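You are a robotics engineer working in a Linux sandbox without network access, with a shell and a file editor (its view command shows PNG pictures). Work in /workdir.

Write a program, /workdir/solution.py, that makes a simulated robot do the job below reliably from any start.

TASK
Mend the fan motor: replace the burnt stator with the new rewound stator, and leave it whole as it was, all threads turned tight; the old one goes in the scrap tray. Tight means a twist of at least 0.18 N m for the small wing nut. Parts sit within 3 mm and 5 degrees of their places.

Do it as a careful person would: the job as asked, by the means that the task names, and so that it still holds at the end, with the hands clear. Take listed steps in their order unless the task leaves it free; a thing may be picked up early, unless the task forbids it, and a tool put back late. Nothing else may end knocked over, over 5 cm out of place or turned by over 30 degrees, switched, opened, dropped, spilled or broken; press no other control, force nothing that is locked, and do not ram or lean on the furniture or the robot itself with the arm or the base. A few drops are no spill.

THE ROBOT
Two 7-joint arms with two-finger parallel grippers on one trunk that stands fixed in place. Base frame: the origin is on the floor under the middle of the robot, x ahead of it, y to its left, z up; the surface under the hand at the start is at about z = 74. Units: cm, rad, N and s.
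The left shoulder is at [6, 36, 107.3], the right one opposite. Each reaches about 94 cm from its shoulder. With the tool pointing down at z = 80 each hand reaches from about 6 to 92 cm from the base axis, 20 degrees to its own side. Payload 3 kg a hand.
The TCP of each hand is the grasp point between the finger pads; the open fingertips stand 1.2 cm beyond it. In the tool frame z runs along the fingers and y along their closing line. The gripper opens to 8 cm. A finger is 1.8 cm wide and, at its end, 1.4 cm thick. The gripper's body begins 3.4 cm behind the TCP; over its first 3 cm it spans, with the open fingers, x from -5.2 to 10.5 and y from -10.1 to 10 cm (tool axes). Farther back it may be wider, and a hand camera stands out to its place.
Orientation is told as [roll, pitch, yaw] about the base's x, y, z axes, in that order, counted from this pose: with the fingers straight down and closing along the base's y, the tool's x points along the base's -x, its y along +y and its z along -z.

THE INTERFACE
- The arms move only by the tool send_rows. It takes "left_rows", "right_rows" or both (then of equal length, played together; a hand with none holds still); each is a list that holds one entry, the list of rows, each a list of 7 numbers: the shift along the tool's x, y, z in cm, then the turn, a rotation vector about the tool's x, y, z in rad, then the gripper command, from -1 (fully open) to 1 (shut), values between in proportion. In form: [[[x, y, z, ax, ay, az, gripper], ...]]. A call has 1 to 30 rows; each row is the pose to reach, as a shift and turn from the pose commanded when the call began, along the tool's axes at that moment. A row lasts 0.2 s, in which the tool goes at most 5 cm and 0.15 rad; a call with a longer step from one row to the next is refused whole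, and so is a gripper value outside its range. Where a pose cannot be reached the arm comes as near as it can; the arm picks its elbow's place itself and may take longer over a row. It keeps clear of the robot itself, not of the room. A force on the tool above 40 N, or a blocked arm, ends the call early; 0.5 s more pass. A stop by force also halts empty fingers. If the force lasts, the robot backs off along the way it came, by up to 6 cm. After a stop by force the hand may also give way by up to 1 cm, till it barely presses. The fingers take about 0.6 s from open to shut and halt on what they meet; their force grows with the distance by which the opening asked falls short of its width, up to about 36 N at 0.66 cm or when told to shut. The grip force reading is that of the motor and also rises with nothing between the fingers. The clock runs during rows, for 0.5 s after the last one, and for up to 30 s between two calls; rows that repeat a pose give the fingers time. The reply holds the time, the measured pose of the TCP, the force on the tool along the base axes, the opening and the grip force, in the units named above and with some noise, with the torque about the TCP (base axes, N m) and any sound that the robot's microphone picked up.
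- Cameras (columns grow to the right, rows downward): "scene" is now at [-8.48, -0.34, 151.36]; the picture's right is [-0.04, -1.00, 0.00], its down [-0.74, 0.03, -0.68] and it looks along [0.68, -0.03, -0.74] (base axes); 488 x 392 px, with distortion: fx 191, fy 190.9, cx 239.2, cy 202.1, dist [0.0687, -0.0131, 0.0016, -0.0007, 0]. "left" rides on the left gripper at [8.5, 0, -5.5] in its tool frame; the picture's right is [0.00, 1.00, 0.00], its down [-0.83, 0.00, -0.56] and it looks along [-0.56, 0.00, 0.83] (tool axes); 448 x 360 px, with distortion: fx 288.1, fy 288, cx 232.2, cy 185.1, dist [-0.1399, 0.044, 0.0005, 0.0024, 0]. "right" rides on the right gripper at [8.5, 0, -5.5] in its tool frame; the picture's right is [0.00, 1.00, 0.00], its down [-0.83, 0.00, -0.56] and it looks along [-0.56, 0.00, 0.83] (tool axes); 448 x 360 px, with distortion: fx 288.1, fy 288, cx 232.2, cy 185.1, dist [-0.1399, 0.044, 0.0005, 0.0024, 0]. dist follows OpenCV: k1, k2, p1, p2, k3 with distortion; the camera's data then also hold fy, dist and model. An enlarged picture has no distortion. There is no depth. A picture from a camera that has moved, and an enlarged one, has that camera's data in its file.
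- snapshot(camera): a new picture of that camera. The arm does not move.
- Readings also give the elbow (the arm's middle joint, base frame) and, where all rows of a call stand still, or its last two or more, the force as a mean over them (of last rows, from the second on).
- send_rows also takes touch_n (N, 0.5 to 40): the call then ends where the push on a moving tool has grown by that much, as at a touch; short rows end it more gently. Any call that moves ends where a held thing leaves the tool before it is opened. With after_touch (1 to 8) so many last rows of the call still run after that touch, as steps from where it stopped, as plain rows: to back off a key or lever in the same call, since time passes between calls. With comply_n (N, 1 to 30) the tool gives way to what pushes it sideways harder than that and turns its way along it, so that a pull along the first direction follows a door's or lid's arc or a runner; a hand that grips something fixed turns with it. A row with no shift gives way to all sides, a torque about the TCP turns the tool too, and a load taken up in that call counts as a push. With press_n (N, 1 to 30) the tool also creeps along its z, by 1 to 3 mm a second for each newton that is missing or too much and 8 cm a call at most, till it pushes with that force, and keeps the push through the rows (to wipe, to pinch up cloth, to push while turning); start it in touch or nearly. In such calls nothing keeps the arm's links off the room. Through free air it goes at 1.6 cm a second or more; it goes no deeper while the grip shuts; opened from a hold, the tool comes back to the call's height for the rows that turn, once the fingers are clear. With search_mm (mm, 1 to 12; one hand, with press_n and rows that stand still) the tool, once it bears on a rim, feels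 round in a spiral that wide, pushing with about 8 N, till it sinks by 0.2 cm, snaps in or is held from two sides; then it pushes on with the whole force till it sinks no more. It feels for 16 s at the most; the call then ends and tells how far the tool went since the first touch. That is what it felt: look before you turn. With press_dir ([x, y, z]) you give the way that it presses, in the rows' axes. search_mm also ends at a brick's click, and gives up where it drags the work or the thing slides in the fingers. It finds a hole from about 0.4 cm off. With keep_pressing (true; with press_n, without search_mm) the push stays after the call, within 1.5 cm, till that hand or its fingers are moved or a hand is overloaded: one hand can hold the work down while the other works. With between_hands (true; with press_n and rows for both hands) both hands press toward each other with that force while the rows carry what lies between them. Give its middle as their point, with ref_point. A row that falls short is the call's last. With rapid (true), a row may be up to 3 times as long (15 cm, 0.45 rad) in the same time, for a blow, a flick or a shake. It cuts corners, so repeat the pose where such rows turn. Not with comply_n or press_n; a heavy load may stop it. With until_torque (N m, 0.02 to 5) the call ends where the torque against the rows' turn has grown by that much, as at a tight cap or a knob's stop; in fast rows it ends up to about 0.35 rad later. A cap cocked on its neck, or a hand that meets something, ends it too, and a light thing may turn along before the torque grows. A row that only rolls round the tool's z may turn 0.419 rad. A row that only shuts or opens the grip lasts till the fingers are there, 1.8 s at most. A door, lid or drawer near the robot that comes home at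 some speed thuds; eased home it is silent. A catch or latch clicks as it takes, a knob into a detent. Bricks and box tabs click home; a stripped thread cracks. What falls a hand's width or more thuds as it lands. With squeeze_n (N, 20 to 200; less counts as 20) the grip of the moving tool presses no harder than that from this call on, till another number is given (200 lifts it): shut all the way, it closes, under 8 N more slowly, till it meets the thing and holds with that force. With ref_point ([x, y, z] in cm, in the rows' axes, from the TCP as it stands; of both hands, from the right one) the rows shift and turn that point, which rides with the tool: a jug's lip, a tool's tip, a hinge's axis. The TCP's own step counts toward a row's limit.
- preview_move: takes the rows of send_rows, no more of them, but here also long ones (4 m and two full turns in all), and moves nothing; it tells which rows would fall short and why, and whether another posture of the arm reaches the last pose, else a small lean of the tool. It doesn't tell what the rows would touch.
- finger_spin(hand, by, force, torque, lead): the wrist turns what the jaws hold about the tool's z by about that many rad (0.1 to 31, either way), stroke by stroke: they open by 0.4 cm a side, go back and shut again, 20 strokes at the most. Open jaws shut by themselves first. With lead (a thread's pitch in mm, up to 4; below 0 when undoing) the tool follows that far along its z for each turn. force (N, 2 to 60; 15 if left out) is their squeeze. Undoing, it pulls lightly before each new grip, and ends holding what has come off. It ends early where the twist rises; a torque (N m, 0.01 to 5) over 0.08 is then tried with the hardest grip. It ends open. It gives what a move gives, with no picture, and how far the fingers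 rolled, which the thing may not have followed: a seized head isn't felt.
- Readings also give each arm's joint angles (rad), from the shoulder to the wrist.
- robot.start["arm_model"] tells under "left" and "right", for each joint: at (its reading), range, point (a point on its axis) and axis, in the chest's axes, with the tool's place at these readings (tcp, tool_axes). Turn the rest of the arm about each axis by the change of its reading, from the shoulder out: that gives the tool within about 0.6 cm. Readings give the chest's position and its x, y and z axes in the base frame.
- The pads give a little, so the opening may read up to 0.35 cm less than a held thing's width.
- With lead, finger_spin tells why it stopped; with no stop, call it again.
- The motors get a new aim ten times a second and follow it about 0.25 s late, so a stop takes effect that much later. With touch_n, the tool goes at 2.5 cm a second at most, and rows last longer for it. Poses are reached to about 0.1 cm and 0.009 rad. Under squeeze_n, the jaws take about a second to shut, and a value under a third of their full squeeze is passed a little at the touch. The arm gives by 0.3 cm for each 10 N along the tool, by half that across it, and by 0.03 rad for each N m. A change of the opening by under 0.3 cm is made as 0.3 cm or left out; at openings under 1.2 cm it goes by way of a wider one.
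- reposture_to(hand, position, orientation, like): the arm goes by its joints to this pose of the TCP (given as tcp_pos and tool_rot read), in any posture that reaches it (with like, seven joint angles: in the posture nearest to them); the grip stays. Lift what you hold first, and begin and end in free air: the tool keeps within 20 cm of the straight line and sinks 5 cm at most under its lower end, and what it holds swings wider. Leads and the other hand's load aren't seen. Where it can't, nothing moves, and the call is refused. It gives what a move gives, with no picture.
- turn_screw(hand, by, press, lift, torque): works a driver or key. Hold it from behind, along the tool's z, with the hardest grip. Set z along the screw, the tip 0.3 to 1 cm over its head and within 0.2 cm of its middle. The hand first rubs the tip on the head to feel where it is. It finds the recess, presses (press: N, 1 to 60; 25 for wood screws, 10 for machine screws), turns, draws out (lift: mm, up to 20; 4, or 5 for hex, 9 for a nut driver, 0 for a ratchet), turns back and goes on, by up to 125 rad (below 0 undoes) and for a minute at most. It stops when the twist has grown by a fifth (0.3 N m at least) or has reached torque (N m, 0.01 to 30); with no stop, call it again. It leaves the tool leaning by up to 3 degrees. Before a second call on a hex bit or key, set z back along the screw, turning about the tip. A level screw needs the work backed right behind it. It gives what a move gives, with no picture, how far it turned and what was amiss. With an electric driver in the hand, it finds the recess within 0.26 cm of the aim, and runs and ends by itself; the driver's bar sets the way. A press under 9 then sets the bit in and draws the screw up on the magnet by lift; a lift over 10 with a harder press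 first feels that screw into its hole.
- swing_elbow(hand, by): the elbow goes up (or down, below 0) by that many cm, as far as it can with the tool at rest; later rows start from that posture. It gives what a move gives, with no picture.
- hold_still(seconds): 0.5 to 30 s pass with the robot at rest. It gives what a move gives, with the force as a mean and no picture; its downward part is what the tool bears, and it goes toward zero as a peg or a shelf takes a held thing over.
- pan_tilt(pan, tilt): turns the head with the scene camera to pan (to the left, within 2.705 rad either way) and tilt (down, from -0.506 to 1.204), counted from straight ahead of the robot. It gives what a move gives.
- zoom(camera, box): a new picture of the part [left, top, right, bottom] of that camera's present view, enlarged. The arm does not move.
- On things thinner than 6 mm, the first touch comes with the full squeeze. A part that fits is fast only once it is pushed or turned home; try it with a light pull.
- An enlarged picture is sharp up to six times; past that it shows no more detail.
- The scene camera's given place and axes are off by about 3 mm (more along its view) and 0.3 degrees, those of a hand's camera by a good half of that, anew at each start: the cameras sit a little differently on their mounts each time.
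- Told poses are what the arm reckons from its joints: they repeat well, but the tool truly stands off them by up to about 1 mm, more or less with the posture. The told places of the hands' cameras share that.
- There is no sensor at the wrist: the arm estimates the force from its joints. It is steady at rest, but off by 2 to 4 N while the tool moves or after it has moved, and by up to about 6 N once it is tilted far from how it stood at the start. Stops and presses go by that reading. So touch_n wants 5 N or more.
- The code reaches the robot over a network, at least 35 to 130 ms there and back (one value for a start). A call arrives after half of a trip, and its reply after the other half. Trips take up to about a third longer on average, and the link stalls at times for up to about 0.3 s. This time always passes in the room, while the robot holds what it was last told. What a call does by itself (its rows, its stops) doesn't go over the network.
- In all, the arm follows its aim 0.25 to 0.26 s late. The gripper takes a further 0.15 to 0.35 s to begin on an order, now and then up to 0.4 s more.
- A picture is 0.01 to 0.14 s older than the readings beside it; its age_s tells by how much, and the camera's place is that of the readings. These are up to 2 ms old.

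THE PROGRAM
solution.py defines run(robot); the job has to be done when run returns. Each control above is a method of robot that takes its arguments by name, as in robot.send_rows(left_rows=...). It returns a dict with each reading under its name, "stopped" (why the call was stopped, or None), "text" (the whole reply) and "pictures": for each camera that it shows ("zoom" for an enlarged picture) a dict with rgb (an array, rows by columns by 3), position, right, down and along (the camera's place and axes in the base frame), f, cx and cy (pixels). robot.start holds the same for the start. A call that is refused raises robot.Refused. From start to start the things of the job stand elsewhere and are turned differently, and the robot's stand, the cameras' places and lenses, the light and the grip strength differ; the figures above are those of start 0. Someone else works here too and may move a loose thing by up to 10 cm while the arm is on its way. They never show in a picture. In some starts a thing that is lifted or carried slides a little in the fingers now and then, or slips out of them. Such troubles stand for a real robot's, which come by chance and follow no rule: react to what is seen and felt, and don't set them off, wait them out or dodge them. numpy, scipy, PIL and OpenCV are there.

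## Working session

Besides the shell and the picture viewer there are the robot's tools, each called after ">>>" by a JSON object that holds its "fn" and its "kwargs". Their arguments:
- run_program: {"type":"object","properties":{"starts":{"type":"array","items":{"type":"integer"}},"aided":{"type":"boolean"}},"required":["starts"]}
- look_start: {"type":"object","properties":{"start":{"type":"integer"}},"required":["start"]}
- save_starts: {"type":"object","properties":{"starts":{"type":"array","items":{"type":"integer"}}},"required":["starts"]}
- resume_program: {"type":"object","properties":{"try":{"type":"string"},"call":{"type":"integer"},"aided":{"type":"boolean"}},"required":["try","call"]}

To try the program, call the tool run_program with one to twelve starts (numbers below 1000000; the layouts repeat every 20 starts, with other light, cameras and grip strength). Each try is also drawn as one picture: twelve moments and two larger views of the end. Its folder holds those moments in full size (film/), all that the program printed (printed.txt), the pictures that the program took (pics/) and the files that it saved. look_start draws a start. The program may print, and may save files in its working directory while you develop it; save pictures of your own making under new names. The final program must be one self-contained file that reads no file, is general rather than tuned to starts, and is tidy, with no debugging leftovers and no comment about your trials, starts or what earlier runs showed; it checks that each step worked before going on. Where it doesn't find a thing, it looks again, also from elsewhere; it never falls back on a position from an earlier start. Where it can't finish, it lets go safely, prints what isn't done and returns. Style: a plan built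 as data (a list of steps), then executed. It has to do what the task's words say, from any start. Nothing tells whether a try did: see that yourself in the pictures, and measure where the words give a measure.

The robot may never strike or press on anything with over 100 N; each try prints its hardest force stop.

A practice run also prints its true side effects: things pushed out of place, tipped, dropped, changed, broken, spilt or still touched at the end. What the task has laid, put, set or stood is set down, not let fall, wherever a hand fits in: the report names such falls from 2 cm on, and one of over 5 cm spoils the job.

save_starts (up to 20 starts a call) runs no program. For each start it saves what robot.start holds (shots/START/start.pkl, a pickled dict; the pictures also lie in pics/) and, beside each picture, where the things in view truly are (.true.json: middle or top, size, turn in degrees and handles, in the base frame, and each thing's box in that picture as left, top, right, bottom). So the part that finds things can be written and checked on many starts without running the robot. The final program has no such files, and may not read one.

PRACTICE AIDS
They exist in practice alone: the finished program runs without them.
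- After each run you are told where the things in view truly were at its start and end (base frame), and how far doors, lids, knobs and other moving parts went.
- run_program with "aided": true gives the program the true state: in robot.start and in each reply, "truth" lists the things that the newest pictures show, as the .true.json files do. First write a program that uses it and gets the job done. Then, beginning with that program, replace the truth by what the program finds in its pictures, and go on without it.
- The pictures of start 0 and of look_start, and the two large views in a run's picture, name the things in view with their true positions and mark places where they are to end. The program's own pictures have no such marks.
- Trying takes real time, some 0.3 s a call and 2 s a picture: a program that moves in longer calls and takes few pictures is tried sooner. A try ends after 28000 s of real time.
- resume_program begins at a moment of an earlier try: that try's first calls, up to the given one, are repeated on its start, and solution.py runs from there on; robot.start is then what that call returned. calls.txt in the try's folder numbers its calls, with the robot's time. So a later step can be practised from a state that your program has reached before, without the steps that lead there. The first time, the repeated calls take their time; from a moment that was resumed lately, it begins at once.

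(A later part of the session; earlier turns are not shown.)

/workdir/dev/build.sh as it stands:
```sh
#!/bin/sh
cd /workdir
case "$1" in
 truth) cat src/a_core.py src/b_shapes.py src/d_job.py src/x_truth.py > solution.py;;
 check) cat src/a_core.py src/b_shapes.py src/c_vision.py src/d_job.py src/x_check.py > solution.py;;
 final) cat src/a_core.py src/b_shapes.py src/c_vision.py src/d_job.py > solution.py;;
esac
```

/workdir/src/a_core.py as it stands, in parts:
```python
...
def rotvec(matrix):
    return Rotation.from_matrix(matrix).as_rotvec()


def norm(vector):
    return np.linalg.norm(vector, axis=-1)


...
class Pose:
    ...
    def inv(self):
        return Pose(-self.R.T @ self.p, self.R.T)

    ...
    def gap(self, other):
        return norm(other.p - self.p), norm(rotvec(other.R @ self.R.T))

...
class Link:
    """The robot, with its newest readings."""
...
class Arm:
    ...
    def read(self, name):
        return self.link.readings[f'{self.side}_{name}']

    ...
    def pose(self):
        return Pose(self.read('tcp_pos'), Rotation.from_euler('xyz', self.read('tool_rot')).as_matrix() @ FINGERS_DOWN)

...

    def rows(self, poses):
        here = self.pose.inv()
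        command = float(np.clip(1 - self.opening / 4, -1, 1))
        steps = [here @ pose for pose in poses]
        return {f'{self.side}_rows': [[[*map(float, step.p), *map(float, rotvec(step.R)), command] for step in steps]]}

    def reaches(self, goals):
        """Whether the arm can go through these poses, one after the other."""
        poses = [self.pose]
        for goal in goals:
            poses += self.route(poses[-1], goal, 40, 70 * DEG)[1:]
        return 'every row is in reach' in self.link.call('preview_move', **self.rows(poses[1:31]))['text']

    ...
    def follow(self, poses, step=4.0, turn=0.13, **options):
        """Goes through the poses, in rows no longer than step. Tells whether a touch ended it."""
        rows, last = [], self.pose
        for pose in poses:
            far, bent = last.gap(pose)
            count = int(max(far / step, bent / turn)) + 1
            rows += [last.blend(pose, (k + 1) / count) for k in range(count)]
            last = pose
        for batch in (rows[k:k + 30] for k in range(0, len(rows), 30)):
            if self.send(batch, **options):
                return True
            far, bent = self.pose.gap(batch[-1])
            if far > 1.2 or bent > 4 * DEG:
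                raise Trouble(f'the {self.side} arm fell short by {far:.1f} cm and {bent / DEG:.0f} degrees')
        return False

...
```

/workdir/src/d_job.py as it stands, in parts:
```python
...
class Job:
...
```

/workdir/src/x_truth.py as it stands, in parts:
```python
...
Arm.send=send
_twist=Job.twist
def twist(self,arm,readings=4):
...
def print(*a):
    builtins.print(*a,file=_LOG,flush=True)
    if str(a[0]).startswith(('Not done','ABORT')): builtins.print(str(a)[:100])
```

```bash
cd /workdir; python3 - <<'E'
s=open('src/a_core.py').read()
a=s.index("    def rows(self"); b=s.index("    def reaches(self")
s=s[:a]+'''    def rows(self, poses):
        here, rows, turn = self.pose.inv(), [], np.zeros(3)
        for step in (here @ pose for pose in poses):
            short = rotvec(step.R)
            long = short * (1 - 2 * np.pi / max(norm(short), 1e-9))
            turn = short if norm(short - turn) <= norm(long - turn) else long
            rows.append([float(x) for x in (*step.p, *turn, 1 - self.opening / 4)])
        return {f'{self.side}_rows': [rows]}

'''+s[b:]
s=s.replace("""        for batch in (rows[k:k + 30] for k in range(0, len(rows), 30)):
""","""        while rows:
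            count = next((k for k, row in enumerate(rows) if k == 30 or self.pose.gap(row)[1] > 2.5), len(rows))
            batch, rows = rows[:count], rows[count:]
""")
open('src/a_core.py','w').write(s)
s=open('src/x_truth.py').read()
s=s.replace("_twist=Job.twist","""_call=Link.call
def call(self,name,**k):
    r=_call(self,name,**k)
    if name=='preview_move' and 'every row' not in r['text']: print('      PREVIEW',r['text'][:150])
    return r
Link.call=call
_twist=Job.twist""")
open('src/x_truth.py','w').write(s)
E
dev/build.sh truth; cd /tmp/fk; python3 /workdir/dev/fake.py 1
```

```text
1 time 708 calls 361
```

>>> {"fn": "run_program", "kwargs": {"starts": [1,10], "aided": true}}

```text
start 1: the program ran to its end; ended at 583 s after 462 calls; force stops 8, the hardest at 44 N; side effects: none; picture: runs/025_start1/film.png
truly, at the start (base frame, cm): rewound stator middle [40.8, 31.5, 79.8], turned -179.0 degrees; top cover middle [49.5, 10.0, 81.7], turned -90.0 degrees; clip-on capacitor middle [47.6, 8.5, 86.8], turned -120.0 degrees; small wing nut middle [56.5, 10.0, 83.4], turned -90.0 degrees; small wing nut middle [44.5, 16.9, 83.4], turned -90.0 degrees; small wing nut middle [44.5, 3.1, 83.4], turned -90.0 degrees; burnt stator middle [48.5, 10.0, 82.8], turned -90.0 degrees; scrap top [53.5, -22.0, 74.4], turned -90.0 degrees; scrap tray middle [53.5, -22.0, 75.5], turned -90.0 degrees; motor housing middle [48.5, 10.0, 80.0], turned -90.0 degrees; stator rest block middle [53.5, 40.0, 75.3], turned -90.0 degrees; motor leaflet middle [79.1, 0.7, 87.3], turned -99.0 degrees
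truly, at the end (base frame, cm): rewound stator middle [48.5, 10.0, 82.8], turned -177.0 degrees; thrust ring middle [48.5, 10.0, 82.6], turned -88.0 degrees; top cover middle [49.5, 10.0, 81.7], turned -88.0 degrees; clip-on capacitor middle [36.3, 21.1, 76.6], turned -61.0 degrees; small wing nut middle [33.5, 12.4, 74.9], turned 94.0 degrees; small wing nut middle [31.6, 20.0, 74.9], turned 63.0 degrees; small wing nut middle [35.6, 0.1, 74.9], turned -22.0 degrees; burnt stator middle [53.6, -22.0, 80.2], turned -90.0 degrees; scrap top [53.5, -22.0, 74.4], turned -90.0 degrees; motor housing middle [48.5, 10.0, 80.0], turned -88.0 degrees; stator rest block middle [53.5, 40.0, 75.3], turned -90.0 degrees; motor leaflet middle [79.1, 0.7, 87.3], turned -99.0 degrees; scrap tray middle [53.5, -22.0, 75.5], turned -90.0 degrees
('Not done: screw on second nut; screw on first nut; screw on third nut; fit capacitor; clear hands'

start 10: the program ran to its end; ended at 1469 s after 1083 calls; force stops 4, the hardest at 46 N; side effects: none; picture: runs/025_start10/film.png
truly, at the start (base frame, cm): rewound stator middle [76.2, 29.0, 81.7], turned -108.0 degrees; top cover middle [64.5, 10.0, 81.7], turned -90.0 degrees; clip-on capacitor middle [62.6, 8.5, 86.8], turned -120.0 degrees; small wing nut middle [71.5, 10.0, 83.4], turned -90.0 degrees; small wing nut middle [59.5, 16.9, 83.4], turned -90.0 degrees; small wing nut middle [59.5, 3.1, 83.4], turned -90.0 degrees; burnt stator middle [63.5, 10.0, 82.8], turned -90.0 degrees; scrap top [68.5, -22.0, 74.4], turned -90.0 degrees; scrap tray middle [68.5, -22.0, 75.5], turned -90.0 degrees; stator rest block middle [76.2, 29.0, 75.3], turned -108.0 degrees; motor housing middle [63.5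, 10.0, 80.0], turned -90.0 degrees
truly, at the end (base frame, cm): rewound stator middle [63.4, 10.3, 82.8], turned -90.0 degrees; top cover middle [64.4, 10.5, 81.7], turned -76.0 degrees; clip-on capacitor middle [51.4, 23.6, 76.6], turned -61.0 degrees; small wing nut middle [71.2, 12.3, 83.4], turned 49.0 degrees; small wing nut middle [57.9, 16.0, 83.4], turned -85.0 degrees; burnt stator middle [68.6, -22.0, 80.2], turned -90.0 degrees; scrap top [68.5, -22.0, 74.4], turned -90.0 degrees; motor housing middle [63.4, 10.3, 80.0], turned -76.0 degrees; stator rest block middle [76.1, 29.0, 75.3], turned -108.0 degrees; motor leaflet middle [95.8, 16.7, 87.3], turned -95.0 degrees; scrap tray middle [68.5, -22.0, 75.5], turned -90.0 degrees
('Not done: screw on third nut; fit capacitor; clear hands',)
```

```bash
cd /workdir; grep -v PREVIEW runs/025_start1/log.txt | cut -c1-190 | sed -e 's/  */ /g' | awk '/done: take off thrust/{p=1} p' | head -130; grep -c PREVIEW runs/025_start1/log.txt
```

```text
done: take off thrust ring
 see 293.6 l bearing [48.5 10. 81.23] yaw 2 tilt 0 d=[0. 0. 0.03] w=5.18 F=[1.3 1.5 0.9]
 300.0 r [('touch_n', 6)] p=[48.57 5.63 82.08] yaw=89.9 F=[-0.8 -0.6 2.9] Tz=-0.16 w=0.0 stopped in row 6 (right hand): the force on the tool changed by as much as was asked; the comm
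 302.1 l [('touch_n', 12)] p=[48.5 10.03 82.49] yaw=89.9 F=[2.3 1.5 1.3] Tz=-0.09 w=5.18 
 307.0 r [('press_n', 8)] p=[48.57 5.69 82. ] yaw=89.8 F=[ 0.2 -1.5 7.3] Tz=-0.05 w=0.0 
 308.7 l [] p=[48.49 9.95 82.62] yaw=94.7 F=[1.5 2.4 2.9] Tz=-0.19 w=3.39 stopped in row 6 (right hand): the force on the tool passed its limit at 40 N (the readings are from after the
 310.5 r [('press_n', 8)] p=[48.66 5.67 82.01] yaw=89.7 F=[0. 0.5 6.4] Tz=0.0 w=0.0 
 see 310.5 l bearing [48.5 9.9 81.58] yaw 8 tilt 3 d=[ 0. -0.1 -0. ] w=3.39 F=[1.9 1.6 4.9]
 313.1 l [] p=[48.51 9.83 83.46] yaw=96.2 F=[ 2.9 1.8 -3. ] Tz=-0.3 w=3.39 stopped in row 11 (right hand): the force on the tool passed its limit at 40 N (the readings are from after 
 314.9 r [('press_n', 8)] p=[48.66 5.61 81.99] yaw=89.8 F=[-2.3 -1.5 7. ] Tz=0.0 w=0.0 
 see 314.9 l bearing [48.5 9.8 82.38] yaw 12 tilt 3 d=[-0.04 0. -0.03] w=3.39 F=[3.2 1.3 2.5]
 317.5 l [] p=[48.51 9.74 84.34] yaw=96.0 F=[2.4 1.5 0.1] Tz=-0.24 w=3.33 stopped in row 11 (right hand): the force on the tool passed its limit at 40 N (the readings are from after th
 319.3 r [('press_n', 8)] p=[48.76 5.54 82.02] yaw=89.8 F=[-3. -1. 7.] Tz=-0.05 w=0.0 
 see 319.3 l bearing [48.5 9.8 83.22] yaw 19 tilt 3 d=[ 0.01 0.08 -0.03] w=3.33 F=[3. 0.2 3. ]
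 321.9 l [] p=[48.53 9.63 85.18] yaw=96.4 F=[1.7 3.1 0.7] Tz=-0.07 w=3.33 stopped in row 11 (right hand): the force on the tool passed its limit at 40 N (the readings are from after th
 323.7 r [('press_n', 8)] p=[48.82 5.52 82. ] yaw=89.9 F=[-2.6 -1.2 8.7] Tz=-0.15 w=0.0 
 see 323.7 l bearing [48.5 9.8 84.05] yaw 20 tilt 3 d=[-0.01 0.09 -0. ] w=3.33 F=[2.7 1.7 0. ]
 327.1 l [] p=[48.52 9.57 86.48] yaw=95.7 F=[3.7 0.7 0.5] Tz=-0.32 w=3.33 stopped in row 15 (right hand): the force on the tool passed its limit at 44 N (the readings are from after th
 328.9 r [('press_n', 8)] p=[48.9 5.56 81.98] yaw=89.8 F=[-2.4 -0.9 7.1] Tz=-0.1 w=0.03 
 see 328.9 l bearing [48.5 9.7 85.35] yaw 19 tilt 2 d=[-0.03 -0.03 0.01] w=3.33 F=[ 3.3 -0.2 4.2]
 331.6 l [] p=[48.54 9.53 87.28] yaw=95.3 F=[2.2 1.3 2.1] Tz=-0.07 w=3.33 stopped in row 11 (right hand): the force on the tool passed its limit at 40 N (the readings are from after th
 333.4 r [('press_n', 8)] p=[48.97 5.52 81.98] yaw=89.8 F=[0.4 0.4 5.9] Tz=-0.04 w=0.0 
 see 333.4 l bearing [48.5 9.7 86.13] yaw 19 tilt 3 d=[ 0.02 -0.02 0.01] w=3.33 F=[2.6 0.9 1.4]
 336.7 l [] p=[48.5 9.52 88.57] yaw=94.1 F=[ 2.4 2. -0.1] Tz=-0.1 w=3.33 stopped in row 14 (right hand): the force on the tool passed its limit at 40 N (the readings are from after 
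 338.5 r [('press_n', 8)] p=[48.99 5.48 81.98] yaw=89.8 F=[-1.2 1.3 5. ] Tz=0.14 w=0.0 
 see 338.5 l bearing [48.5 9.7 87.38] yaw 18 tilt 2 d=[ 0.01 0.04 -0.01] w=3.33 F=[ 2.8 3.3 -1.9]
 341.0 l [] p=[48.49 9.45 89.36] yaw=92.9 F=[3.3 1. 2.7] Tz=-0.26 w=3.33 stopped in row 10 (right hand): the force on the tool passed its limit at 40 N (the readings are from after th
 342.8 r [('press_n', 8)] p=[49.07 5.55 81.99] yaw=89.8 F=[-2.6 -3.8 13.3] Tz=-0.01 w=0.03 
 see 342.8 l bearing [48.5 9.6 88.22] yaw 17 tilt 2 d=[-0.01 -0.07 0.01] w=3.33 F=[2. 2.7 6.8]
 see 345.2 l bearing [48.5 9.6 89.05] yaw 13 tilt 3 d=[ 0. 0.04 -0.02] w=3.33 F=[ 3.3 1.5 -0.2]
 choose bearing left yaw 89 -> [-15. 32.5 74. ] yaw 89
 see 358.8 l held bearing [33.5 42.5 75.53] yaw 13 tilt 3 d=[-0. 0.01 0.01] w=3.33 F=[2. 2.7 0.1]
 361.2 l [('touch_n', 6)] p=[33.53 42.37 75.51] yaw=88.8 F=[1.5 3.5 5.5] Tz=-0.1 w=3.33 stopped in row 4 (left hand): the force on the tool changed by as much as was asked; the commande
 362.4 l [('touch_n', 8)] p=[33.52 42.37 75.51] yaw=88.9 F=[2.1 3. 2. ] Tz=-0.15 w=3.33 stopped in row 3 (left hand): the force on the tool changed by as much as was asked; the command
pull off bearing: the bearing met something above the mat
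 see 364.5 l held bearing [33.4 42.5 77.38] yaw 13 tilt 2 d=[-0.07 -0. -0. ] w=3.33 F=[ 1.9 1.1 -0.2]
 choose bearing left yaw 89 -> [-15. 32.5 74. ] yaw 89
 see 365.4 l held bearing [33.6 42.5 75.45] yaw 13 tilt 3 d=[ 0.04 -0.01 -0.02] w=3.33 F=[0.7 1.5 0. ]
 367.8 l [('touch_n', 6)] p=[33.51 42.42 75.52] yaw=88.8 F=[3.1 1.8 3.4] Tz=-0.26 w=3.33 stopped in row 5 (left hand): the force on the tool changed by as much as was asked; the command
 369.0 l [('touch_n', 8)] p=[33.5 42.38 75.52] yaw=88.8 F=[2. 1.3 1.8] Tz=-0.1 w=3.33 stopped in row 3 (left hand): the force on the tool changed by as much as was asked; the commande
pull off bearing, recovering: the bearing met something above the mat
 choose bearing left yaw 90 -> [-15. 32.5 74. ] yaw 90
pull off bearing: the bearing left the fingers
 FOUND {'name': 'upper bearing', 'centre': [33.5, 42.5, 74.5], 'size': [3.5, 3.5, 1.1], 'yaw': -78.0, 'tilt': 0, 'foot_top_z': [74.0, 75.1]}
 choose bearing left yaw 90 -> [-15. 32.5 74. ] yaw 90
 see 384.6 l bearing [33.5 42.5 73.98] yaw 12 tilt 0 d=[0. 0. 0.] w=5.21 F=[2.6 2.8 1.5]
 387.1 l [('touch_n', 12)] p=[33.5 42.48 75.82] yaw=90.0 F=[3.3 1.5 2.2] Tz=-0.3 w=5.21 
 see 392.1 l held bearing [33.5 42.6 76.98] yaw 12 tilt 0 d=[0. 0.04 0.02] w=3.33 F=[ 1.6 2.6 -0.7]
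 choose bearing left yaw 90 -> [-15. 32.5 74. ] yaw 90
 see 393.0 l held bearing [33.5 42.4 75.55] yaw 12 tilt 0 d=[ 0.01 -0.02 -0.02] w=3.33 F=[ 1.2 1.2 -0.2]
 395.8 l [('touch_n', 6)] p=[33.49 42.51 75.58] yaw=89.9 F=[1.7 0.5 0.8] Tz=-0.11 w=3.33 stopped in row 6 (left hand): the force on the tool changed by as much as was asked; the command
 see 398.2 l bearing [33.5 42.5 73.98] yaw 13 tilt 0 d=[-0.02 0.02 -0.03] w=5.21 F=[ 2.3 2.4 -0.2]
done: pull off bearing
 choose burnt stator right yaw 30 -> [ 5. -32. 74.4] yaw 30
 see 405.0 r tray [ 53.5 -22. 74. ] yaw -0 tilt 0 d=[0. 0. 0.] w=0.0 F=[-0.6 0.3 0.2]
 choose burnt stator right yaw 30 -> [ 5. -32. 74.4] yaw 30
 see 409.3 r burnt stator [48.5 10. 76.97] yaw 12 tilt 0 d=[ 0. 0. -0.03] w=3.99 F=[-0.9 0.5 -1.1]
 411.9 r [('touch_n', 12)] p=[48.49 9.97 87.44] yaw=41.9 F=[0. 1.3 0.7] Tz=0.03 w=3.99 
 see 418.7 r held burnt stator [48.5 10.1 81.95] yaw 12 tilt 0 d=[-0. -0.01 0.04] w=1.5 F=[ 0.9 0.4 -8.5]
 see 424.6 r held burnt stator [ 53.5 -22. 75.85] yaw -0 tilt 0 d=[-0.03 0.03 -0.04] w=1.5 F=[-0.4 1.7 -8.6]
 427.3 r [('touch_n', 6)] p=[ 53.57 -21.95 84.65] yaw=29.8 F=[-0.3 1.4 -8.4] Tz=-0.16 w=1.5 stopped in row 7 (right hand): the force on the tool changed by as much as was asked; the c
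 see 429.8 r burnt stator [ 53.6 -22. 74.38] yaw -0 tilt 0 d=[ 0.1 0.02 -0.03] w=3.99 F=[-0.1 1.8 0.1]
 see 429.8 r tray [ 53.5 -22. 74. ] yaw -0 tilt 0 d=[0. 0. 0.] w=3.99 F=[-0.1 1.8 0.1]
done: scrap burnt stator
 choose rewound stator left yaw -30 -> [ 0. 0. 77.] yaw -31
 see 437.3 l housing [48.5 10. 74. ] yaw 2 tilt 0 d=[0. 0. 0.] w=5.21 F=[ 1.4 -1.4 0.5]
 choose rewound stator left yaw -30 -> [ 0. 0. 77.] yaw -29
 see 440.4 l rewound stator [40.8 31.5 73.97] yaw -89 tilt 0 d=[0. 0. 0.] w=4.03 F=[ 0.3 -1.3 0.2]
 443.0 l [('touch_n', 12)] p=[40.81 31.51 84.47] yaw=-30.0 F=[0. 0.3 0.4] Tz=0.09 w=4.03 
 see 447.3 l held rewound stator [40.9 31.5 76.93] yaw -89 tilt 0 d=[0.01 0.02 0.02] w=1.47 F=[ -0.3 0.7 -11.1]
 see 453.3 l held rewound stator [48.5 10. 81.33] yaw -88 tilt 0 d=[-0.01 0.03 0.03] w=1.47 F=[-1.1 -1. -8.8]
 457.0 l [('touch_n', 7)] p=[48.47 9.98 87.14] yaw=-28.9 F=[-0.5 1.2 -8.4] Tz=0.13 w=1.47 stopped in row 14 (left hand): the force on the tool changed by as much as was asked; the com
 see 459.5 l rewound stator [48.5 10. 76.97] yaw -87 tilt 0 d=[ 0. -0.01 -0.02] w=3.99 F=[-0.7 -0.3 -2.4]
done: fit rewound stator
 choose bearing left yaw 90 -> [ 0. 0. 81.2] yaw 94
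 see 467.7 l housing [48.5 10. 74. ] yaw 2 tilt 0 d=[0. 0. 0.] w=3.99 F=[3.5 2. 0.5]
 see 467.7 l rewound stator [48.5 10. 76.97] yaw -87 tilt 0 d=[0. 0. 0.] w=3.99 F=[3.5 2. 0.5]
 choose bearing left yaw 90 -> [ 0. 0. 81.2] yaw 94
 see 472.6 l bearing [33.5 42.5 73.98] yaw 13 tilt 0 d=[0. 0. 0.] w=5.18 F=[2.8 1.1 2.1]
 475.1 l [('touch_n', 12)] p=[33.57 42.46 75.92] yaw=89.8 F=[1.5 1.4 1.5] Tz=-0.12 w=5.18 
 see 482.0 l held bearing [33.5 42.5 76.98] yaw 13 tilt 0 d=[-0. 0.01 0.05] w=3.33 F=[3.5 1.4 0.1]
 see 490.4 l held bearing [48.5 10.1 89.13] yaw 18 tilt 0 d=[ 0.02 0.06 -0.02] w=3.33 F=[ 2.1 2.3 -0.1]
 see 491.2 l held bearing [48.5 9.9 89.22] yaw 17 tilt 0 d=[-0.02 -0.08 0.01] w=3.33 F=[1.9 2.6 0.1]
 see 492.0 l held bearing [48.5 10. 89.22] yaw 17 tilt 0 d=[0.01 0. 0. ] w=3.33 F=[1.9 2.5 0.4]
 494.0 l [('touch_n', 7)] p=[48.49 10.01 89.74] yaw=93.4 F=[2.6 1.4 0.6] Tz=-0.22 w=3.33 stopped in row 6 (left hand): the force on the tool changed by as much as was asked; the command
 see 494.0 l held bearing [48.5 10. 88.22] yaw 17 tilt 0 d=[0.02 0.01 0.01] w=3.33 F=[2.6 1.4 0.6]
 495.4 l [('touch_n', 28)] p=[48.48 10.01 88.77] yaw=93.3 F=[ 1.7 1.3 12.9] Tz=-0.15 w=3.33 
 see 495.4 l held bearing [48.5 10. 87.22] yaw 17 tilt 0 d=[ 0.01 -0. -0.03] w=3.33 F=[ 1.7 1.3 12.9]
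 496.8 l [('touch_n', 28)] p=[48.48 10.02 87.5 ] yaw=93.3 F=[ 1.1 2.1 12.9] Tz=-0.16 w=3.33 
 see 496.8 l held bearing [48.5 10. 85.98] yaw 17 tilt 0 d=[ 0. -0.01 0.02] w=3.33 F=[ 1.1 2.1 12.9]
 498.2 l [('touch_n', 28)] p=[48.49 10. 86.25] yaw=93.3 F=[ 0.6 1.6 13.8] Tz=-0.12 w=3.33 
 see 498.2 l held bearing [48.5 10. 84.72] yaw 17 tilt 0 d=[-0.01 0.02 0. ] w=3.33 F=[ 0.6 1.6 13.8]
 499.6 l [('touch_n', 28)] p=[48.48 10.02 84.94] yaw=93.3 F=[ 2.9 0.1 14.1] Tz=-0.19 w=3.33 
 see 499.6 l held bearing [48.5 10. 83.42] yaw 17 tilt 0 d=[ 0.01 -0.02 0.01] w=3.33 F=[ 2.9 0.1 14.1]
 501.0 l [('touch_n', 28)] p=[48.49 10.03 83.68] yaw=93.3 F=[ 1.1 -0.2 13.1] Tz=0.06 w=3.33 
 see 501.0 l held bearing [48.5 10. 82.15] yaw 17 tilt 0 d=[-0.01 -0.01 -0.02] w=3.33 F=[ 1.1 -0.2 13.1]
 502.0 l [('touch_n', 28)] p=[48.51 10.01 83.03] yaw=93.4 F=[ 0.3 -1.1 13.9] Tz=0.09 w=3.33 
 see 502.0 l held bearing [48.5 10. 81.52] yaw 17 tilt 0 d=[-0.02 0.02 0.02] w=3.33 F=[ 0.3 -1.1 13.9]
 507.6 l [('touch_n', 30)] p=[48.6 10.2 83.79] yaw=93.1 F=[2.5 2.1 4.4] Tz=-0.18 w=2.03 stopped in row 6 (left hand): the force on the tool changed by as much as was asked; the comman
 see 510.9 l bearing [48.5 10. 81.18] yaw 16 tilt 0 d=[ 0. 0. -0.04] w=5.21 F=[2.5 2.5 0.3]
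done: push on bearing
 choose thrust ring left yaw 90 -> [ 0. 0. 82.3] yaw 89
 see 512.0 l housing [48.5 10. 74. ] yaw 2 tilt 0 d=[0. 0. 0.] w=5.21 F=[2.6 1.2 1.1]
 see 512.0 l rewound stator [48.5 10. 76.97] yaw -87 tilt 0 d=[0. 0. 0.] w=5.21 F=[2.6 1.2 1.1]
 choose thrust ring left yaw 90 -> [ 0. 0. 82.3] yaw 89
 see 516.4 l thrust ring [31.5 37.4 73.97] yaw 3 tilt 0 d=[0. 0. 0.] w=4.83 F=[2.6 2. 1.2]
 519.0 l [('touch_n', 12)] p=[31.49 37.4 75.83] yaw=90.1 F=[2.6 1.9 0.8] Tz=-0.23 w=4.83 
 see 523.4 l held thrust ring [31.4 37.4 77.08] yaw 3 tilt 0 d=[-0. 0.02 0.05] w=2.9 F=[1.5 2.7 0.4]
 see 529.2 l held thrust ring [48.5 10. 89.18] yaw 2 tilt 0 d=[ 0.02 -0.03 -0.04] w=2.87 F=[3.3 2.2 2. ]
 534.3 l [('touch_n', 7)] p=[48.5 9.99 83.82] yaw=89.1 F=[2.1 1.5 2.4] Tz=-0.03 w=2.87 stopped in row 21 (left hand): the force on the tool changed by as much as was asked; the comman
 see 537.0 l thrust ring [48.5 10. 82.28] yaw 2 tilt 0 d=[-0.02 0.05 0.03] w=4.79 F=[3.7 1.9 2. ]
done: fit thrust ring
 choose cover right yaw -90 -> [ 0. 0. 79.2] yaw -90
 see 547.1 r housing [48.5 10. 74. ] yaw 2 tilt 0 d=[0. 0. 0.] w=3.99 F=[-1.2 0.1 -1.2]
 see 547.1 r rewound stator [48.5 10. 76.97] yaw -87 tilt 0 d=[0. 0. 0.] w=3.99 F=[-1.2 0.1 -1.2]
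 choose cover right yaw -90 -> [ 0. 0. 79.2] yaw -90
 see 550.8 r cover [ 35.47 -12.43 74. ] yaw 2 tilt 0 d=[0. 0. 0.] w=6.47 F=[-0.9 0. -0.7]
 553.7 r [('touch_n', 12)] p=[ 35.49 -12.42 79.17] yaw=-89.9 F=[0.5 0.1 0. ] Tz=0.27 w=6.47 
 see 559.7 r held cover [ 35.47 -12.43 77. ] yaw 2 tilt 0 d=[ 0.01 -0.06 0.05] w=4.58 F=[-2. 0.9 -4.1]
 see 566.5 r held cover [48.57 10.07 85.68] yaw 2 tilt 0 d=[ 0.07 0.07 -0. ] w=4.58 F=[-1.3 1.2 -3.2]
 see 570.3 r held cover [48.47 9.87 85.7 ] yaw 2 tilt 0 d=[-0.02 -0.04 -0. ] w=4.58 F=[-1.1 0.1 -3.5]
 see 571.9 r held cover [48.47 9.97 85.6 ] yaw 2 tilt 0 d=[-0.02 -0.03 -0.07] w=4.58 F=[-0.5 0.3 -3.3]
 576.8 r [('touch_n', 7)] p=[48.43 10.03 84.11] yaw=-89.9 F=[-1. -0.2 -2.5] Tz=0.04 w=4.58 stopped in row 19 (right hand): the force on the tool changed by as much as was asked; the co
 see 579.3 r cover [48.57 9.97 79.2 ] yaw 2 tilt 0 d=[0.1 0.01 0.03] w=6.47 F=[-2.5 0.5 -0.4]
done: fit cover
screw on second nut: no hand can work the second nut
screw on second nut: no hand can work the second nut
screw on second nut: no hand can work the second nut
screw on second nut: no hand can work the second nut
Not done: screw on second nut; screw on first nut; screw on third nut; fit capacitor; clear hands
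4
```

```bash
cd /workdir; grep PREVIEW runs/025_start1/log.txt | cut -c1-220| uniq -c; grep PREVIEW runs/025_start10/log.txt | cut -c1-220 | uniq -c; grep -v '^   ' runs/025_start10/log.txt | cut -c1-150;  grep -v PREVIEW runs/025_start10/log.txt | cut -c1-170 | sed -e 's/  */ /g' -e 's/stopped in row/row/' | awk '/done: fit cover/{p=1} p' | head -64
```

```text
      1       PREVIEW left hand would fall short: row 2, 3, 4 (row 2: the arm would meet the other arm; short by 0.0 cm and 0.838 rad; no clear posture reaches the last pos
      3       PREVIEW left hand would fall short: row 2, 3, 4 (row 2: the arm would meet the other arm; short by 0.0 cm and 0.96 rad; no clear posture reaches the last pose
      4       PREVIEW right hand would fall short: row 2, 3, 4, 5 (row 2: the arm would meet the other arm; short by 6.0 cm and 0.122 rad; no clear posture reaches the last
done: survey
done: take off capacitor
done: unscrew third nut
done: unscrew first nut
done: unscrew second nut
done: take off cover
done: take off thrust ring
pull off bearing: no hand has room to move the bearing
pull off bearing, recovering: the bearing met something above the mat
pull off bearing: the bearing left the fingers
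done: pull off bearing
done: scrap burnt stator
done: fit rewound stator
done: push on bearing
done: fit thrust ring
done: fit cover
done: screw on second nut
screw on first nut: the left arm stopped: stopped in row 4 (left hand): the force on the tool passed its limit at 46 N (the readings are from 
done: screw on first nut
screw on third nut: no hand can work the third nut
screw on third nut: no hand can work the third nut
screw on third nut: no hand can work the third nut
screw on third nut: no hand can work the third nut
Not done: screw on third nut; fit capacitor; clear hands
done: fit cover
 choose second nut left yaw -20 -> [-4.4 6.7 83.1] yaw -112
 see 626.4 l second nut [46.5 22.5 74. ] yaw 70 tilt 0 d=[0. 0. 0.] w=4.57 F=[2.9 1. 1.8]
 628.9 l [('touch_n', 12)] p=[46.54 22.47 76.31] yaw=-20.1 F=[1.8 1.2 1.2] Tz=-0.17 w=4.57 
 see 636.0 l held second nut [46.5 22.5 77. ] yaw 70 tilt 0 d=[ 0.04 -0.01 0. ] w=3.31 F=[ 2.8 -0.5 -1.2]
 see 645.5 l held second nut [58.8 16.8 84.22] yaw -22 tilt 0 d=[0.04 0. 0.01] w=3.31 F=[ 1.1 0. -0.7]
 see 649.6 l held second nut [58.8 16.8 84.3] yaw -22 tilt 0 d=[ 0. 0.01 -0.02] w=3.31 F=[ 1. 0. -0.4]
 see 651.3 l held second nut [58.7 16.7 84.3] yaw -22 tilt 0 d=[-0.01 0. 0.02] w=3.31 F=[ 1. 0.8 -0.1]
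 653.1 l [('touch_n', 7)] p=[58.75 16.72 85.02] yaw=-111.8 F=[1.3 1.2 0.7] Tz=-0.2 w=3.31 row 4 (left hand): the force on the tool changed by as much as w
 see 655.5 l second nut [58.8 16.7 83.1] yaw -22 tilt 0 d=[ 0.04 -0.02 0.05] w=4.61 F=[ 0.9 0.3 -0.4]
 see 656.5 l second nut [58.8 16.7 83.1] yaw -22 tilt 0 d=[0. 0. 0.] w=4.61 F=[0.5 0.5 2. ]
 see 681.5 l second nut [58.9 16.8 82.5] yaw 2 tilt 0 d=[0.1 0.1 0. ] w=4.64 F=[ 1.1 1.2 -1.5]
 twist [-0.15, -0.16, -0.16, -0.17] yaw 2.2
 697.9 l [('until_torque', 0.25)] p=[58.9 16.77 84.59] yaw=-48.7 F=[ 0.3 -0.3 0.4] Tz=0.05 w=0.5 row 27 (left hand): the torque grew by the amount asked
 twist [0.04, 0.03, 0.02, 0.04] yaw -48.7
 708.5 l [('until_torque', 0.25)] p=[58.85 16.78 84.56] yaw=-103.1 F=[-2.4 0. 1.2] Tz=-0.08 w=0.52 
 twist [-0.17, -0.17, -0.17, -0.2] yaw -103.4
 714.1 l [('until_torque', 0.25)] p=[58.85 16.78 84.56] yaw=-106.3 F=[ 1. -0.2 0. ] Tz=-0.03 w=0.52 row 3 (left hand): the torque grew by the amount ask
 twist [-0.04, -0.07, -0.05, -0.06] yaw -106.3
 721.8 l [('until_torque', 0.25)] p=[58.84 16.79 84.56] yaw=-117.1 F=[1.9 0. 0.3] Tz=-0.06 w=0.52 row 8 (left hand): the torque grew by the amount asked;
 twist [-0.09, -0.1, -0.11, -0.09] yaw -117.2
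 see 734.3 l second nut [58.9 16.8 82.48] yaw -109 tilt 0 d=[ 0. 0. -0.03] w=4.63 F=[ 1.2 -0.5 -0.1]
 twist [-0.12, -0.13, -0.12, -0.12] yaw -18.9
 745.7 l [('until_torque', 0.25)] p=[58.9 16.82 84.52] yaw=-20.3 F=[1.7 0.8 0.9] Tz=-0.21 w=3.31 row 3 (left hand): the torque grew by the amount asked; 
 twist [-0.17, -0.17, -0.17, -0.16] yaw -20.2
 751.1 l [('until_torque', 0.25)] p=[58.9 16.82 84.52] yaw=-21.1 F=[0.8 0.7 0.3] Tz=-0.15 w=3.31 row 3 (left hand): the torque grew by the amount asked; 
 twist [-0.12, -0.12, -0.12, -0.13] yaw -21.0
 756.6 l [('until_torque', 0.25)] p=[58.9 16.81 84.52] yaw=-22.4 F=[ 0.6 0.6 -0.2] Tz=-0.28 w=3.31 row 3 (left hand): the torque grew by the amount aske
 twist [-0.25, -0.24, -0.24, -0.24] yaw -22.3
 762.0 l [('until_torque', 0.25)] p=[58.9 16.81 84.52] yaw=-23.3 F=[1.6 0.8 0.5] Tz=-0.25 w=3.31 row 3 (left hand): the torque grew by the amount asked; 
 twist [-0.22, -0.23, -0.22, -0.21] yaw -23.1
 767.3 l [('until_torque', 0.25)] p=[58.9 16.81 84.52] yaw=-24.0 F=[1.4 1. 0.7] Tz=-0.21 w=3.31 row 3 (left hand): the torque grew by the amount asked; 
 twist [-0.18, -0.17, -0.16, -0.16] yaw -23.9
 772.8 l [('until_torque', 0.25)] p=[58.9 16.81 84.52] yaw=-24.7 F=[1.2 1.3 0.8] Tz=-0.19 w=3.31 row 3 (left hand): the torque grew by the amount asked; 
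 twist [-0.16, -0.15, -0.16, -0.15] yaw -24.5
 778.1 l [('until_torque', 0.25)] p=[58.9 16.81 84.52] yaw=-25.5 F=[0.7 1.2 0.4] Tz=-0.27 w=3.31 row 3 (left hand): the torque grew by the amount asked; 
 twist [-0.18, -0.19, -0.17, -0.17] yaw -25.3
 783.5 l [('until_torque', 0.25)] p=[58.91 16.81 84.52] yaw=-26.1 F=[0.9 0.9 0.2] Tz=-0.2 w=3.31 row 2 (left hand): the torque grew by the amount asked; t
 twist [-0.18, -0.15, -0.15, -0.15] yaw -25.9
 788.9 l [('until_torque', 0.25)] p=[58.91 16.81 84.52] yaw=-26.8 F=[0.5 0.6 1.1] Tz=-0.21 w=3.31 row 2 (left hand): the torque grew by the amount asked; 
 twist [-0.16, -0.16, -0.13, -0.14] yaw -26.6
 794.2 l [('until_torque', 0.25)] p=[58.9 16.8 84.52] yaw=-27.6 F=[1.5 0.7 0.2] Tz=-0.21 w=3.29 row 2 (left hand): the torque grew by the amount asked; 
 twist [-0.16, -0.15, -0.13, -0.14] yaw -27.3
 799.6 l [('until_torque', 0.25)] p=[58.9 16.81 84.52] yaw=-28.1 F=[1.4 0.3 0.2] Tz=-0.17 w=3.28 row 2 (left hand): the torque grew by the amount asked; 
 twist [-0.16, -0.15, -0.14, -0.14] yaw -28.0
 805.0 l [('until_torque', 0.25)] p=[58.9 16.8 84.52] yaw=-29.8 F=[ 1.3 0. -0.4] Tz=-0.36 w=3.28 row 3 (left hand): the torque grew by the amount aske
 twist [-0.25, -0.24, -0.24, -0.24] yaw -29.5
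 816.7 l [('until_torque', 0.25)] p=[58.93 16.55 84.62] yaw=-76.8 F=[ 0.9 -0.3 0.3] Tz=-0.14 w=0.52 row 26 (left hand): the torque grew by the amount ask
 twist [-0.14, -0.15, -0.16, -0.17] yaw -76.7
 824.8 l [('until_torque', 0.25)] p=[58.84 16.55 84.62] yaw=-88.8 F=[ 1. -0.1 0. ] Tz=-0.01 w=0.52 row 8 (left hand): the torque grew by the amount aske
 twist [-0.04, -0.04, -0.06, -0.06] yaw -88.9
 833.5 l [('until_torque', 0.25)] p=[58.83 16.63 84.63] yaw=-109.3 F=[ 0.9 -0.1 -1.6] Tz=-0.11 w=0.5 row 13 (left hand): the torque grew by the amount ask
 twist [-0.11, -0.11, -0.13, -0.11] yaw -109.2
 839.1 l [('until_torque', 0.25)] p=[58.81 16.63 84.63] yaw=-112.4 F=[ 1.2 0.1 -1.2] Tz=0.09 w=0.52 row 3 (left hand): the torque grew by the amount aske
 twist [0.06, 0.06, 0.02, 0.03] yaw -112.4
 845.9 l [('until_torque', 0.25)] p=[58.76 16.66 84.63] yaw=-120.5 F=[ 1.4 -1.1 0.2] Tz=0.13 w=0.52 
 twist [0.06, 0.03, 0.0, 0.02] yaw -120.7
 see 858.0 l second nut [59. 17. 82.48] yaw 65 tilt 0 d=[0.1 0.2 0. ] w=4.55 F=[ 1.4 0.9 -0.2]
 twist [-0.11, -0.14, -0.13, -0.13] yaw -24.9
 868.9 l [('until_torque', 0.25)] p=[58.97 17.03 84.58] yaw=-26.9 F=[1.3 0.8 1.1] Tz=-0.25 w=3.29 row 3 (left hand): the torque grew by the amount asked; 
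 twist [-0.21, -0.17, -0.18, -0.22] yaw -26.8
 874.4 l [('until_torque', 0.25)] p=[58.97 17.03 84.59] yaw=-27.7 F=[1. 0.6 1.4] Tz=-0.19 w=3.29 row 3 (left hand): the torque grew by the amount asked; 
 twist [-0.15, -0.14, -0.13, -0.14] yaw -27.5
 879.7 l [('until_torque', 0.25)] p=[58.97 17.03 84.6 ] yaw=-28.4 F=[1.3 0.6 1.3] Tz=-0.2 w=3.29 row 2 (left hand): the torque grew by the amount asked; t
```

```bash
cd /workdir; grep -v PREVIEW runs/025_start10/log.txt | cut -c1-150 | sed -e 's/  */ /g' -e 's/stopped in row/row/' -e 's/(left hand): the//' | awk '/done: screw on second/{p=1} p' | grep -v "w=3.[23].*torque grew" | awk '/^ twist/{printf "%s ",$2 $7;next} /until_torque/{printf "<%s %s> ",$8,$13;next} {print}' | cut -c1-700 | head -40; grep -E 'see .* (housing|cover|nut)' runs/025_start10/log.txt | head -24 | cut -c1-120
```

```text
done: screw on second nut
 choose first nut left yaw 14 -> [ 7.9 0.1 83.1] yaw -52
 see 1043.7 l first nut [48.5 15. 74. ] yaw 104 tilt 0 d=[0. 0. 0.] w=4.55 F=[ 1.6 0.3 -0.3]
 1046.2 l [('touch_n', 12)] p=[48.48 14.9 76.24] yaw=13.9 F=[0.6 1.6 0.4] Tz=-0.35 w=4.55 
 see 1053.2 l held first nut [48.5 14.9 76.97] yaw 104 tilt 0 d=[ 0. -0.05 -0. ] w=3.31 F=[ 1.1 -0.3 -1.3]
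 see 1063.2 l held first nut [71.2 10.5 84.3] yaw 38 tilt 0 d=[ 0.05 -0. 0.02] w=3.31 F=[1.5 0.1 0.1]
 see 1067.2 l held first nut [71.3 10.5 84.28] yaw 38 tilt 0 d=[ 0.02 -0.01 0.01] w=3.31 F=[ 0.7 0.9 -0.2]
 see 1069.0 l held first nut [71.2 10.6 84.28] yaw 38 tilt 0 d=[ 0.01 -0.01 -0.04] w=3.31 F=[1. 0.2 0.1]
 1070.8 l [('touch_n', 7)] p=[71.2 10.58 85.12] yaw=-52.2 F=[ 0.8 -0.6 1.8] Tz=-0.2 w=3.31 row 4  force on the tool 
 see 1073.2 l first nut [71.2 10.5 83.1] yaw 38 tilt 0 d=[-0.05 -0.01 0.01] w=4.61 F=[ 1.9 -0.4 0. ]
 see 1074.1 l first nut [71.2 10.5 83.1] yaw 38 tilt 0 d=[0. 0. 0.] w=4.61 F=[ 1.1 -0.3 0.6]
 1091.7 l [] p=[70.35 12.13 85.06] yaw=-53.2 F=[0.3 0.1 2.2] Tz=-0.32 w=0.81 row 4  force on the tool passed its limit
screw on first nut: the left arm stopped: row 4  force on the tool passed its limit at 46 N (the readings are from 
 MOVED 1095.3 rewound stator [63.2, 10.3, 82.8] -> [63.9, 10.2, 82.8] 0
 MOVED 1095.3 upper bearing [63.2, 10.3, 81.8] -> [63.9, 10.1, 81.8] 0
 MOVED 1095.3 thrust ring [63.2, 10.3, 82.7] -> [63.9, 10.2, 82.7] 0
 MOVED 1095.3 top cover [64.1, 10.3, 81.9] -> [64.7, 10.5, 81.8] 1
 MOVED 1095.3 motor housing [63.2, 10.3, 80.0] -> [63.9, 10.2, 80.0] 0
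 see 1095.3 l first nut [71.3 13.3 82.6] yaw 18 tilt 0 d=[ 0.1 2.8 -0.5] w=4.61 F=[ 0.1 0. -0.5]
 see 1100.7 l first nut [71.3 13.3 82.6] yaw 18 tilt 0 d=[0. 0. 0.] w=4.61 F=[2.1 0.8 0.3]
[-0.16,17.8 <yaw=-10.2 ]> [0.04,-10.1 <yaw=-51.5 Tz=-0.19> [-0.23,-51.5 <yaw=-53.1 Tz=-0.2> [-0.25,-53.1 <yaw=-53.3 Tz=-0.17> [-0.18,-53.3 <yaw=-53.9 Tz=-0.14> [-0.17,-53.9 <yaw=-54.4 ]> [-0.17,-54.5 <yaw=-54.5 Tz=-0.2> [-0.22,-54.5 <yaw=-55.3 Tz=-0.14> [-0.19,-55.3 <yaw=-55.9 Tz=-0.11> [-0.14,-55.9 <yaw=-56.1 Tz=-0.16> [-0.16,-56.2  see 1184.8 l first nut [71.2 12.8 82.6] yaw -50 tilt 0 d=[-0.1 -0.5 0. ] w=4.63 F=[0.7 1.3 0.8]
[-0.24,39.8 <yaw=-14.8 Tz=-0.19> [-0.2,-14.8 <yaw=-54.4 Tz=-0.1> [-0.1,-54.4 <yaw=-55.8 ]> [-0.14,-55.8 <yaw=-56.6 Tz=-0.1> [-0.13,-56.6  see 1235.9 l first nut [71.2 12.6 82.6] yaw -146 tilt 0 d=[ 0. -0.2 0. ] w=4.57 F=[0.7 0.4 0.1]
[-0.18,34.0 <yaw=-20.9 Tz=-0.19> [-0.21,-20.9 <yaw=-56.5 Tz=-0.18> [-0.21,-56.5  see 1277.6 l first nut [71.2 12.6 82.52] yaw 130 tilt 0 d=[ 0. 0. -0.08] w=4.61 F=[0.4 0.6 0.2]
[-0.12,40.1 <yaw=-14.8 Tz=-0.29> [-0.3,-14.8 [-0.14,-30.4 <yaw=-56.2 w=3.31> [-0.01,-56.3  see 1322.2 l first nut [71.2 12.5 82.5] yaw 33 tilt 0 d=[ 0. -0.1 -0.02] w=4.61 F=[ 0.7 -0.2 -0.8]
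[-0.36,32.9 <] Tz=-0.11> [-0.11,21.5 <yaw=-33.3 w=0.52> [-0.11,-33.4 <yaw=-56.8 Tz=-0.15> [-0.18,-56.8  see 1366.9 l first nut [71.2 12.3 82.5] yaw -50 tilt 0 d=[ 0. -0.2 0. ] w=4.57 F=[0.8 1.3 0.7]
[-0.15,39.9 <yaw=-14.8 w=3.28> [-0.2,-14.9 [-0.1,-23.6 [-0.26,-41.5 [-0.19,-42.2 <yaw=-44.6 Tz=-0.25> [-0.29,-44.4 [-0.15,-46.1 <yaw=-58.3 Tz=-0.21> [-0.23,-58.3  see 1436.3 l first nut [71.2 12.3 82.5] yaw -129 tilt 0 d=[0. 0. 0.] w=4.64 F=[ 1. 0.1 -2.1]
[-0.28,51.1 <yaw=40.6 Tz=-0.12> [-0.11,40.6 <yaw=39.4 Tz=0.05> [0.04,39.5  see 1464.2 l first nut [71.2 12.3 82.5] yaw -131 tilt 0 d=[0. 0. 0.] w=4.63 F=[ 0.8 0.5 -0.5]
done: screw on first nut
screw on third nut: no hand can work the third nut
screw on third nut: no hand can work the third nut
screw on third nut: no hand can work the third nut
screw on third nut: no hand can work the third nut
Not done: screw on third nut; fit capacitor; clear hands
   see 53.4 r third nut [59.5  3.1 82.5] yaw 90 tilt 0 d=[0.   0.03 0.  ] w=4.61 F=[-0.1 -1.4 -0.2]
   see 86.2 r third nut [59.2  2.9 83.1] yaw -18 tilt 0 d=[-0.3 -0.2  0. ] w=4.61 F=[-0.2 -1.5 -0.9]
   see 95.2 r held third nut [59.2   2.8  84.57] yaw -20 tilt 0 d=[-0.06 -0.04  0.01] w=3.29 F=[-1.5  0.4 -1.1]
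   see 99.7 r held third nut [50.6  0.  75.5] yaw -20 tilt 0 d=[ 0.08 -0.03 -0.02] w=3.29 F=[-1.3  0.   1. ]
   see 105.2 r third nut [50.5  0.  74. ] yaw -20 tilt 0 d=[-0.06 -0.01  0.02] w=4.59 F=[ 0.2 -0.1 -0.9]
   see 116.3 l first nut [71.1  9.9 82.5] yaw 90 tilt 0 d=[-0.4 -0.1  0. ] w=4.57 F=[0.5 0.9 0.1]
   see 151.6 l first nut [71.1 10.4 83.1] yaw 102 tilt 0 d=[0.  0.5 0. ] w=4.63 F=[ 1.2  0.2 -1.5]
   see 159.0 l held first nut [71.1  10.3  84.57] yaw 104 tilt 0 d=[ 0.01 -0.08 -0.02] w=3.31 F=[ 1.4  0.4 -1.4]
   see 165.1 l held first nut [48.6 14.9 75.5] yaw 104 tilt 0 d=[ 0.1  -0.07 -0.03] w=3.31 F=[ 2.3  1.3 -0.7]
   see 170.4 l first nut [48.5 15.  74. ] yaw 104 tilt 0 d=[-0.04  0.03  0.05] w=4.61 F=[ 0.9  0.4 -1.3]
   see 175.2 l second nut [58.8 16.8 82.5] yaw 92 tilt 0 d=[-0.7  -0.13  0.  ] w=4.61 F=[ 0.7  1.6 -1.6]
   see 207.7 l second nut [58.8 16.8 83.1] yaw 39 tilt 0 d=[0. 0. 0.] w=4.63 F=[ 1.7  0.9 -0.5]
   see 216.1 l held second nut [58.8 16.8 84.6] yaw 40 tilt 0 d=[0.01 0.01 0.01] w=3.31 F=[1.4 1.2 0.2]
   see 220.9 l held second nut [46.5 22.4 75.4] yaw 70 tilt 0 d=[-0.04 -0.08 -0.06] w=3.31 F=[0.7 0.5 0.5]
   see 226.1 l second nut [46.5 22.5 74. ] yaw 70 tilt 0 d=[-0.02 -0.01  0.05] w=4.61 F=[ 1.7  0.1 -2.1]
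   see 233.9 l cover [63.17  9.97 79.2 ] yaw 2 tilt 0 d=[-0.33 -0.03  0.  ] w=6.52 F=[ 0.1  0.7 -0.8]
   see 244.9 l held cover [63.17  9.97 86.1 ] yaw 2 tilt 0 d=[0.02 0.06 0.08] w=4.57 F=[ 1.   0.9 -3.1]
   see 251.1 l held cover [50.57 37.47 75.4 ] yaw 2 tilt 0 d=[ 0.09  0.   -0.06] w=4.57 F=[ 1.6 -0.8 -0.6]
   see 256.8 l cover [50.47 37.47 74.  ] yaw 2 tilt 0 d=[-0.06 -0.02 -0.01] w=6.48 F=[ 1.8 -1.4 -0.7]
   see 437.2 l housing [63.1 10.  74. ] yaw 3 tilt 0 d=[-0.4  0.   0. ] w=5.22 F=[ 0.4  1.4 -0.4]
   see 476.6 l housing [63.1 10.  74. ] yaw 3 tilt 0 d=[0. 0. 0.] w=3.98 F=[-0.1 -0.1 -1. ]
   see 535.5 r housing [63.1 10.  74. ] yaw 3 tilt 0 d=[0. 0. 0.] w=4.0 F=[-0.9 -1.8 -1.4]
   see 577.0 l housing [63.1 10.  74. ] yaw 3 tilt 0 d=[0. 0. 0.] w=5.17 F=[-0.4  0.8  2. ]
   see 581.3 l cover [50.47 37.47 74.  ] yaw 2 tilt 0 d=[0. 0. 0.] w=6.46 F=[ 2.3 -0.8  1.2]
```

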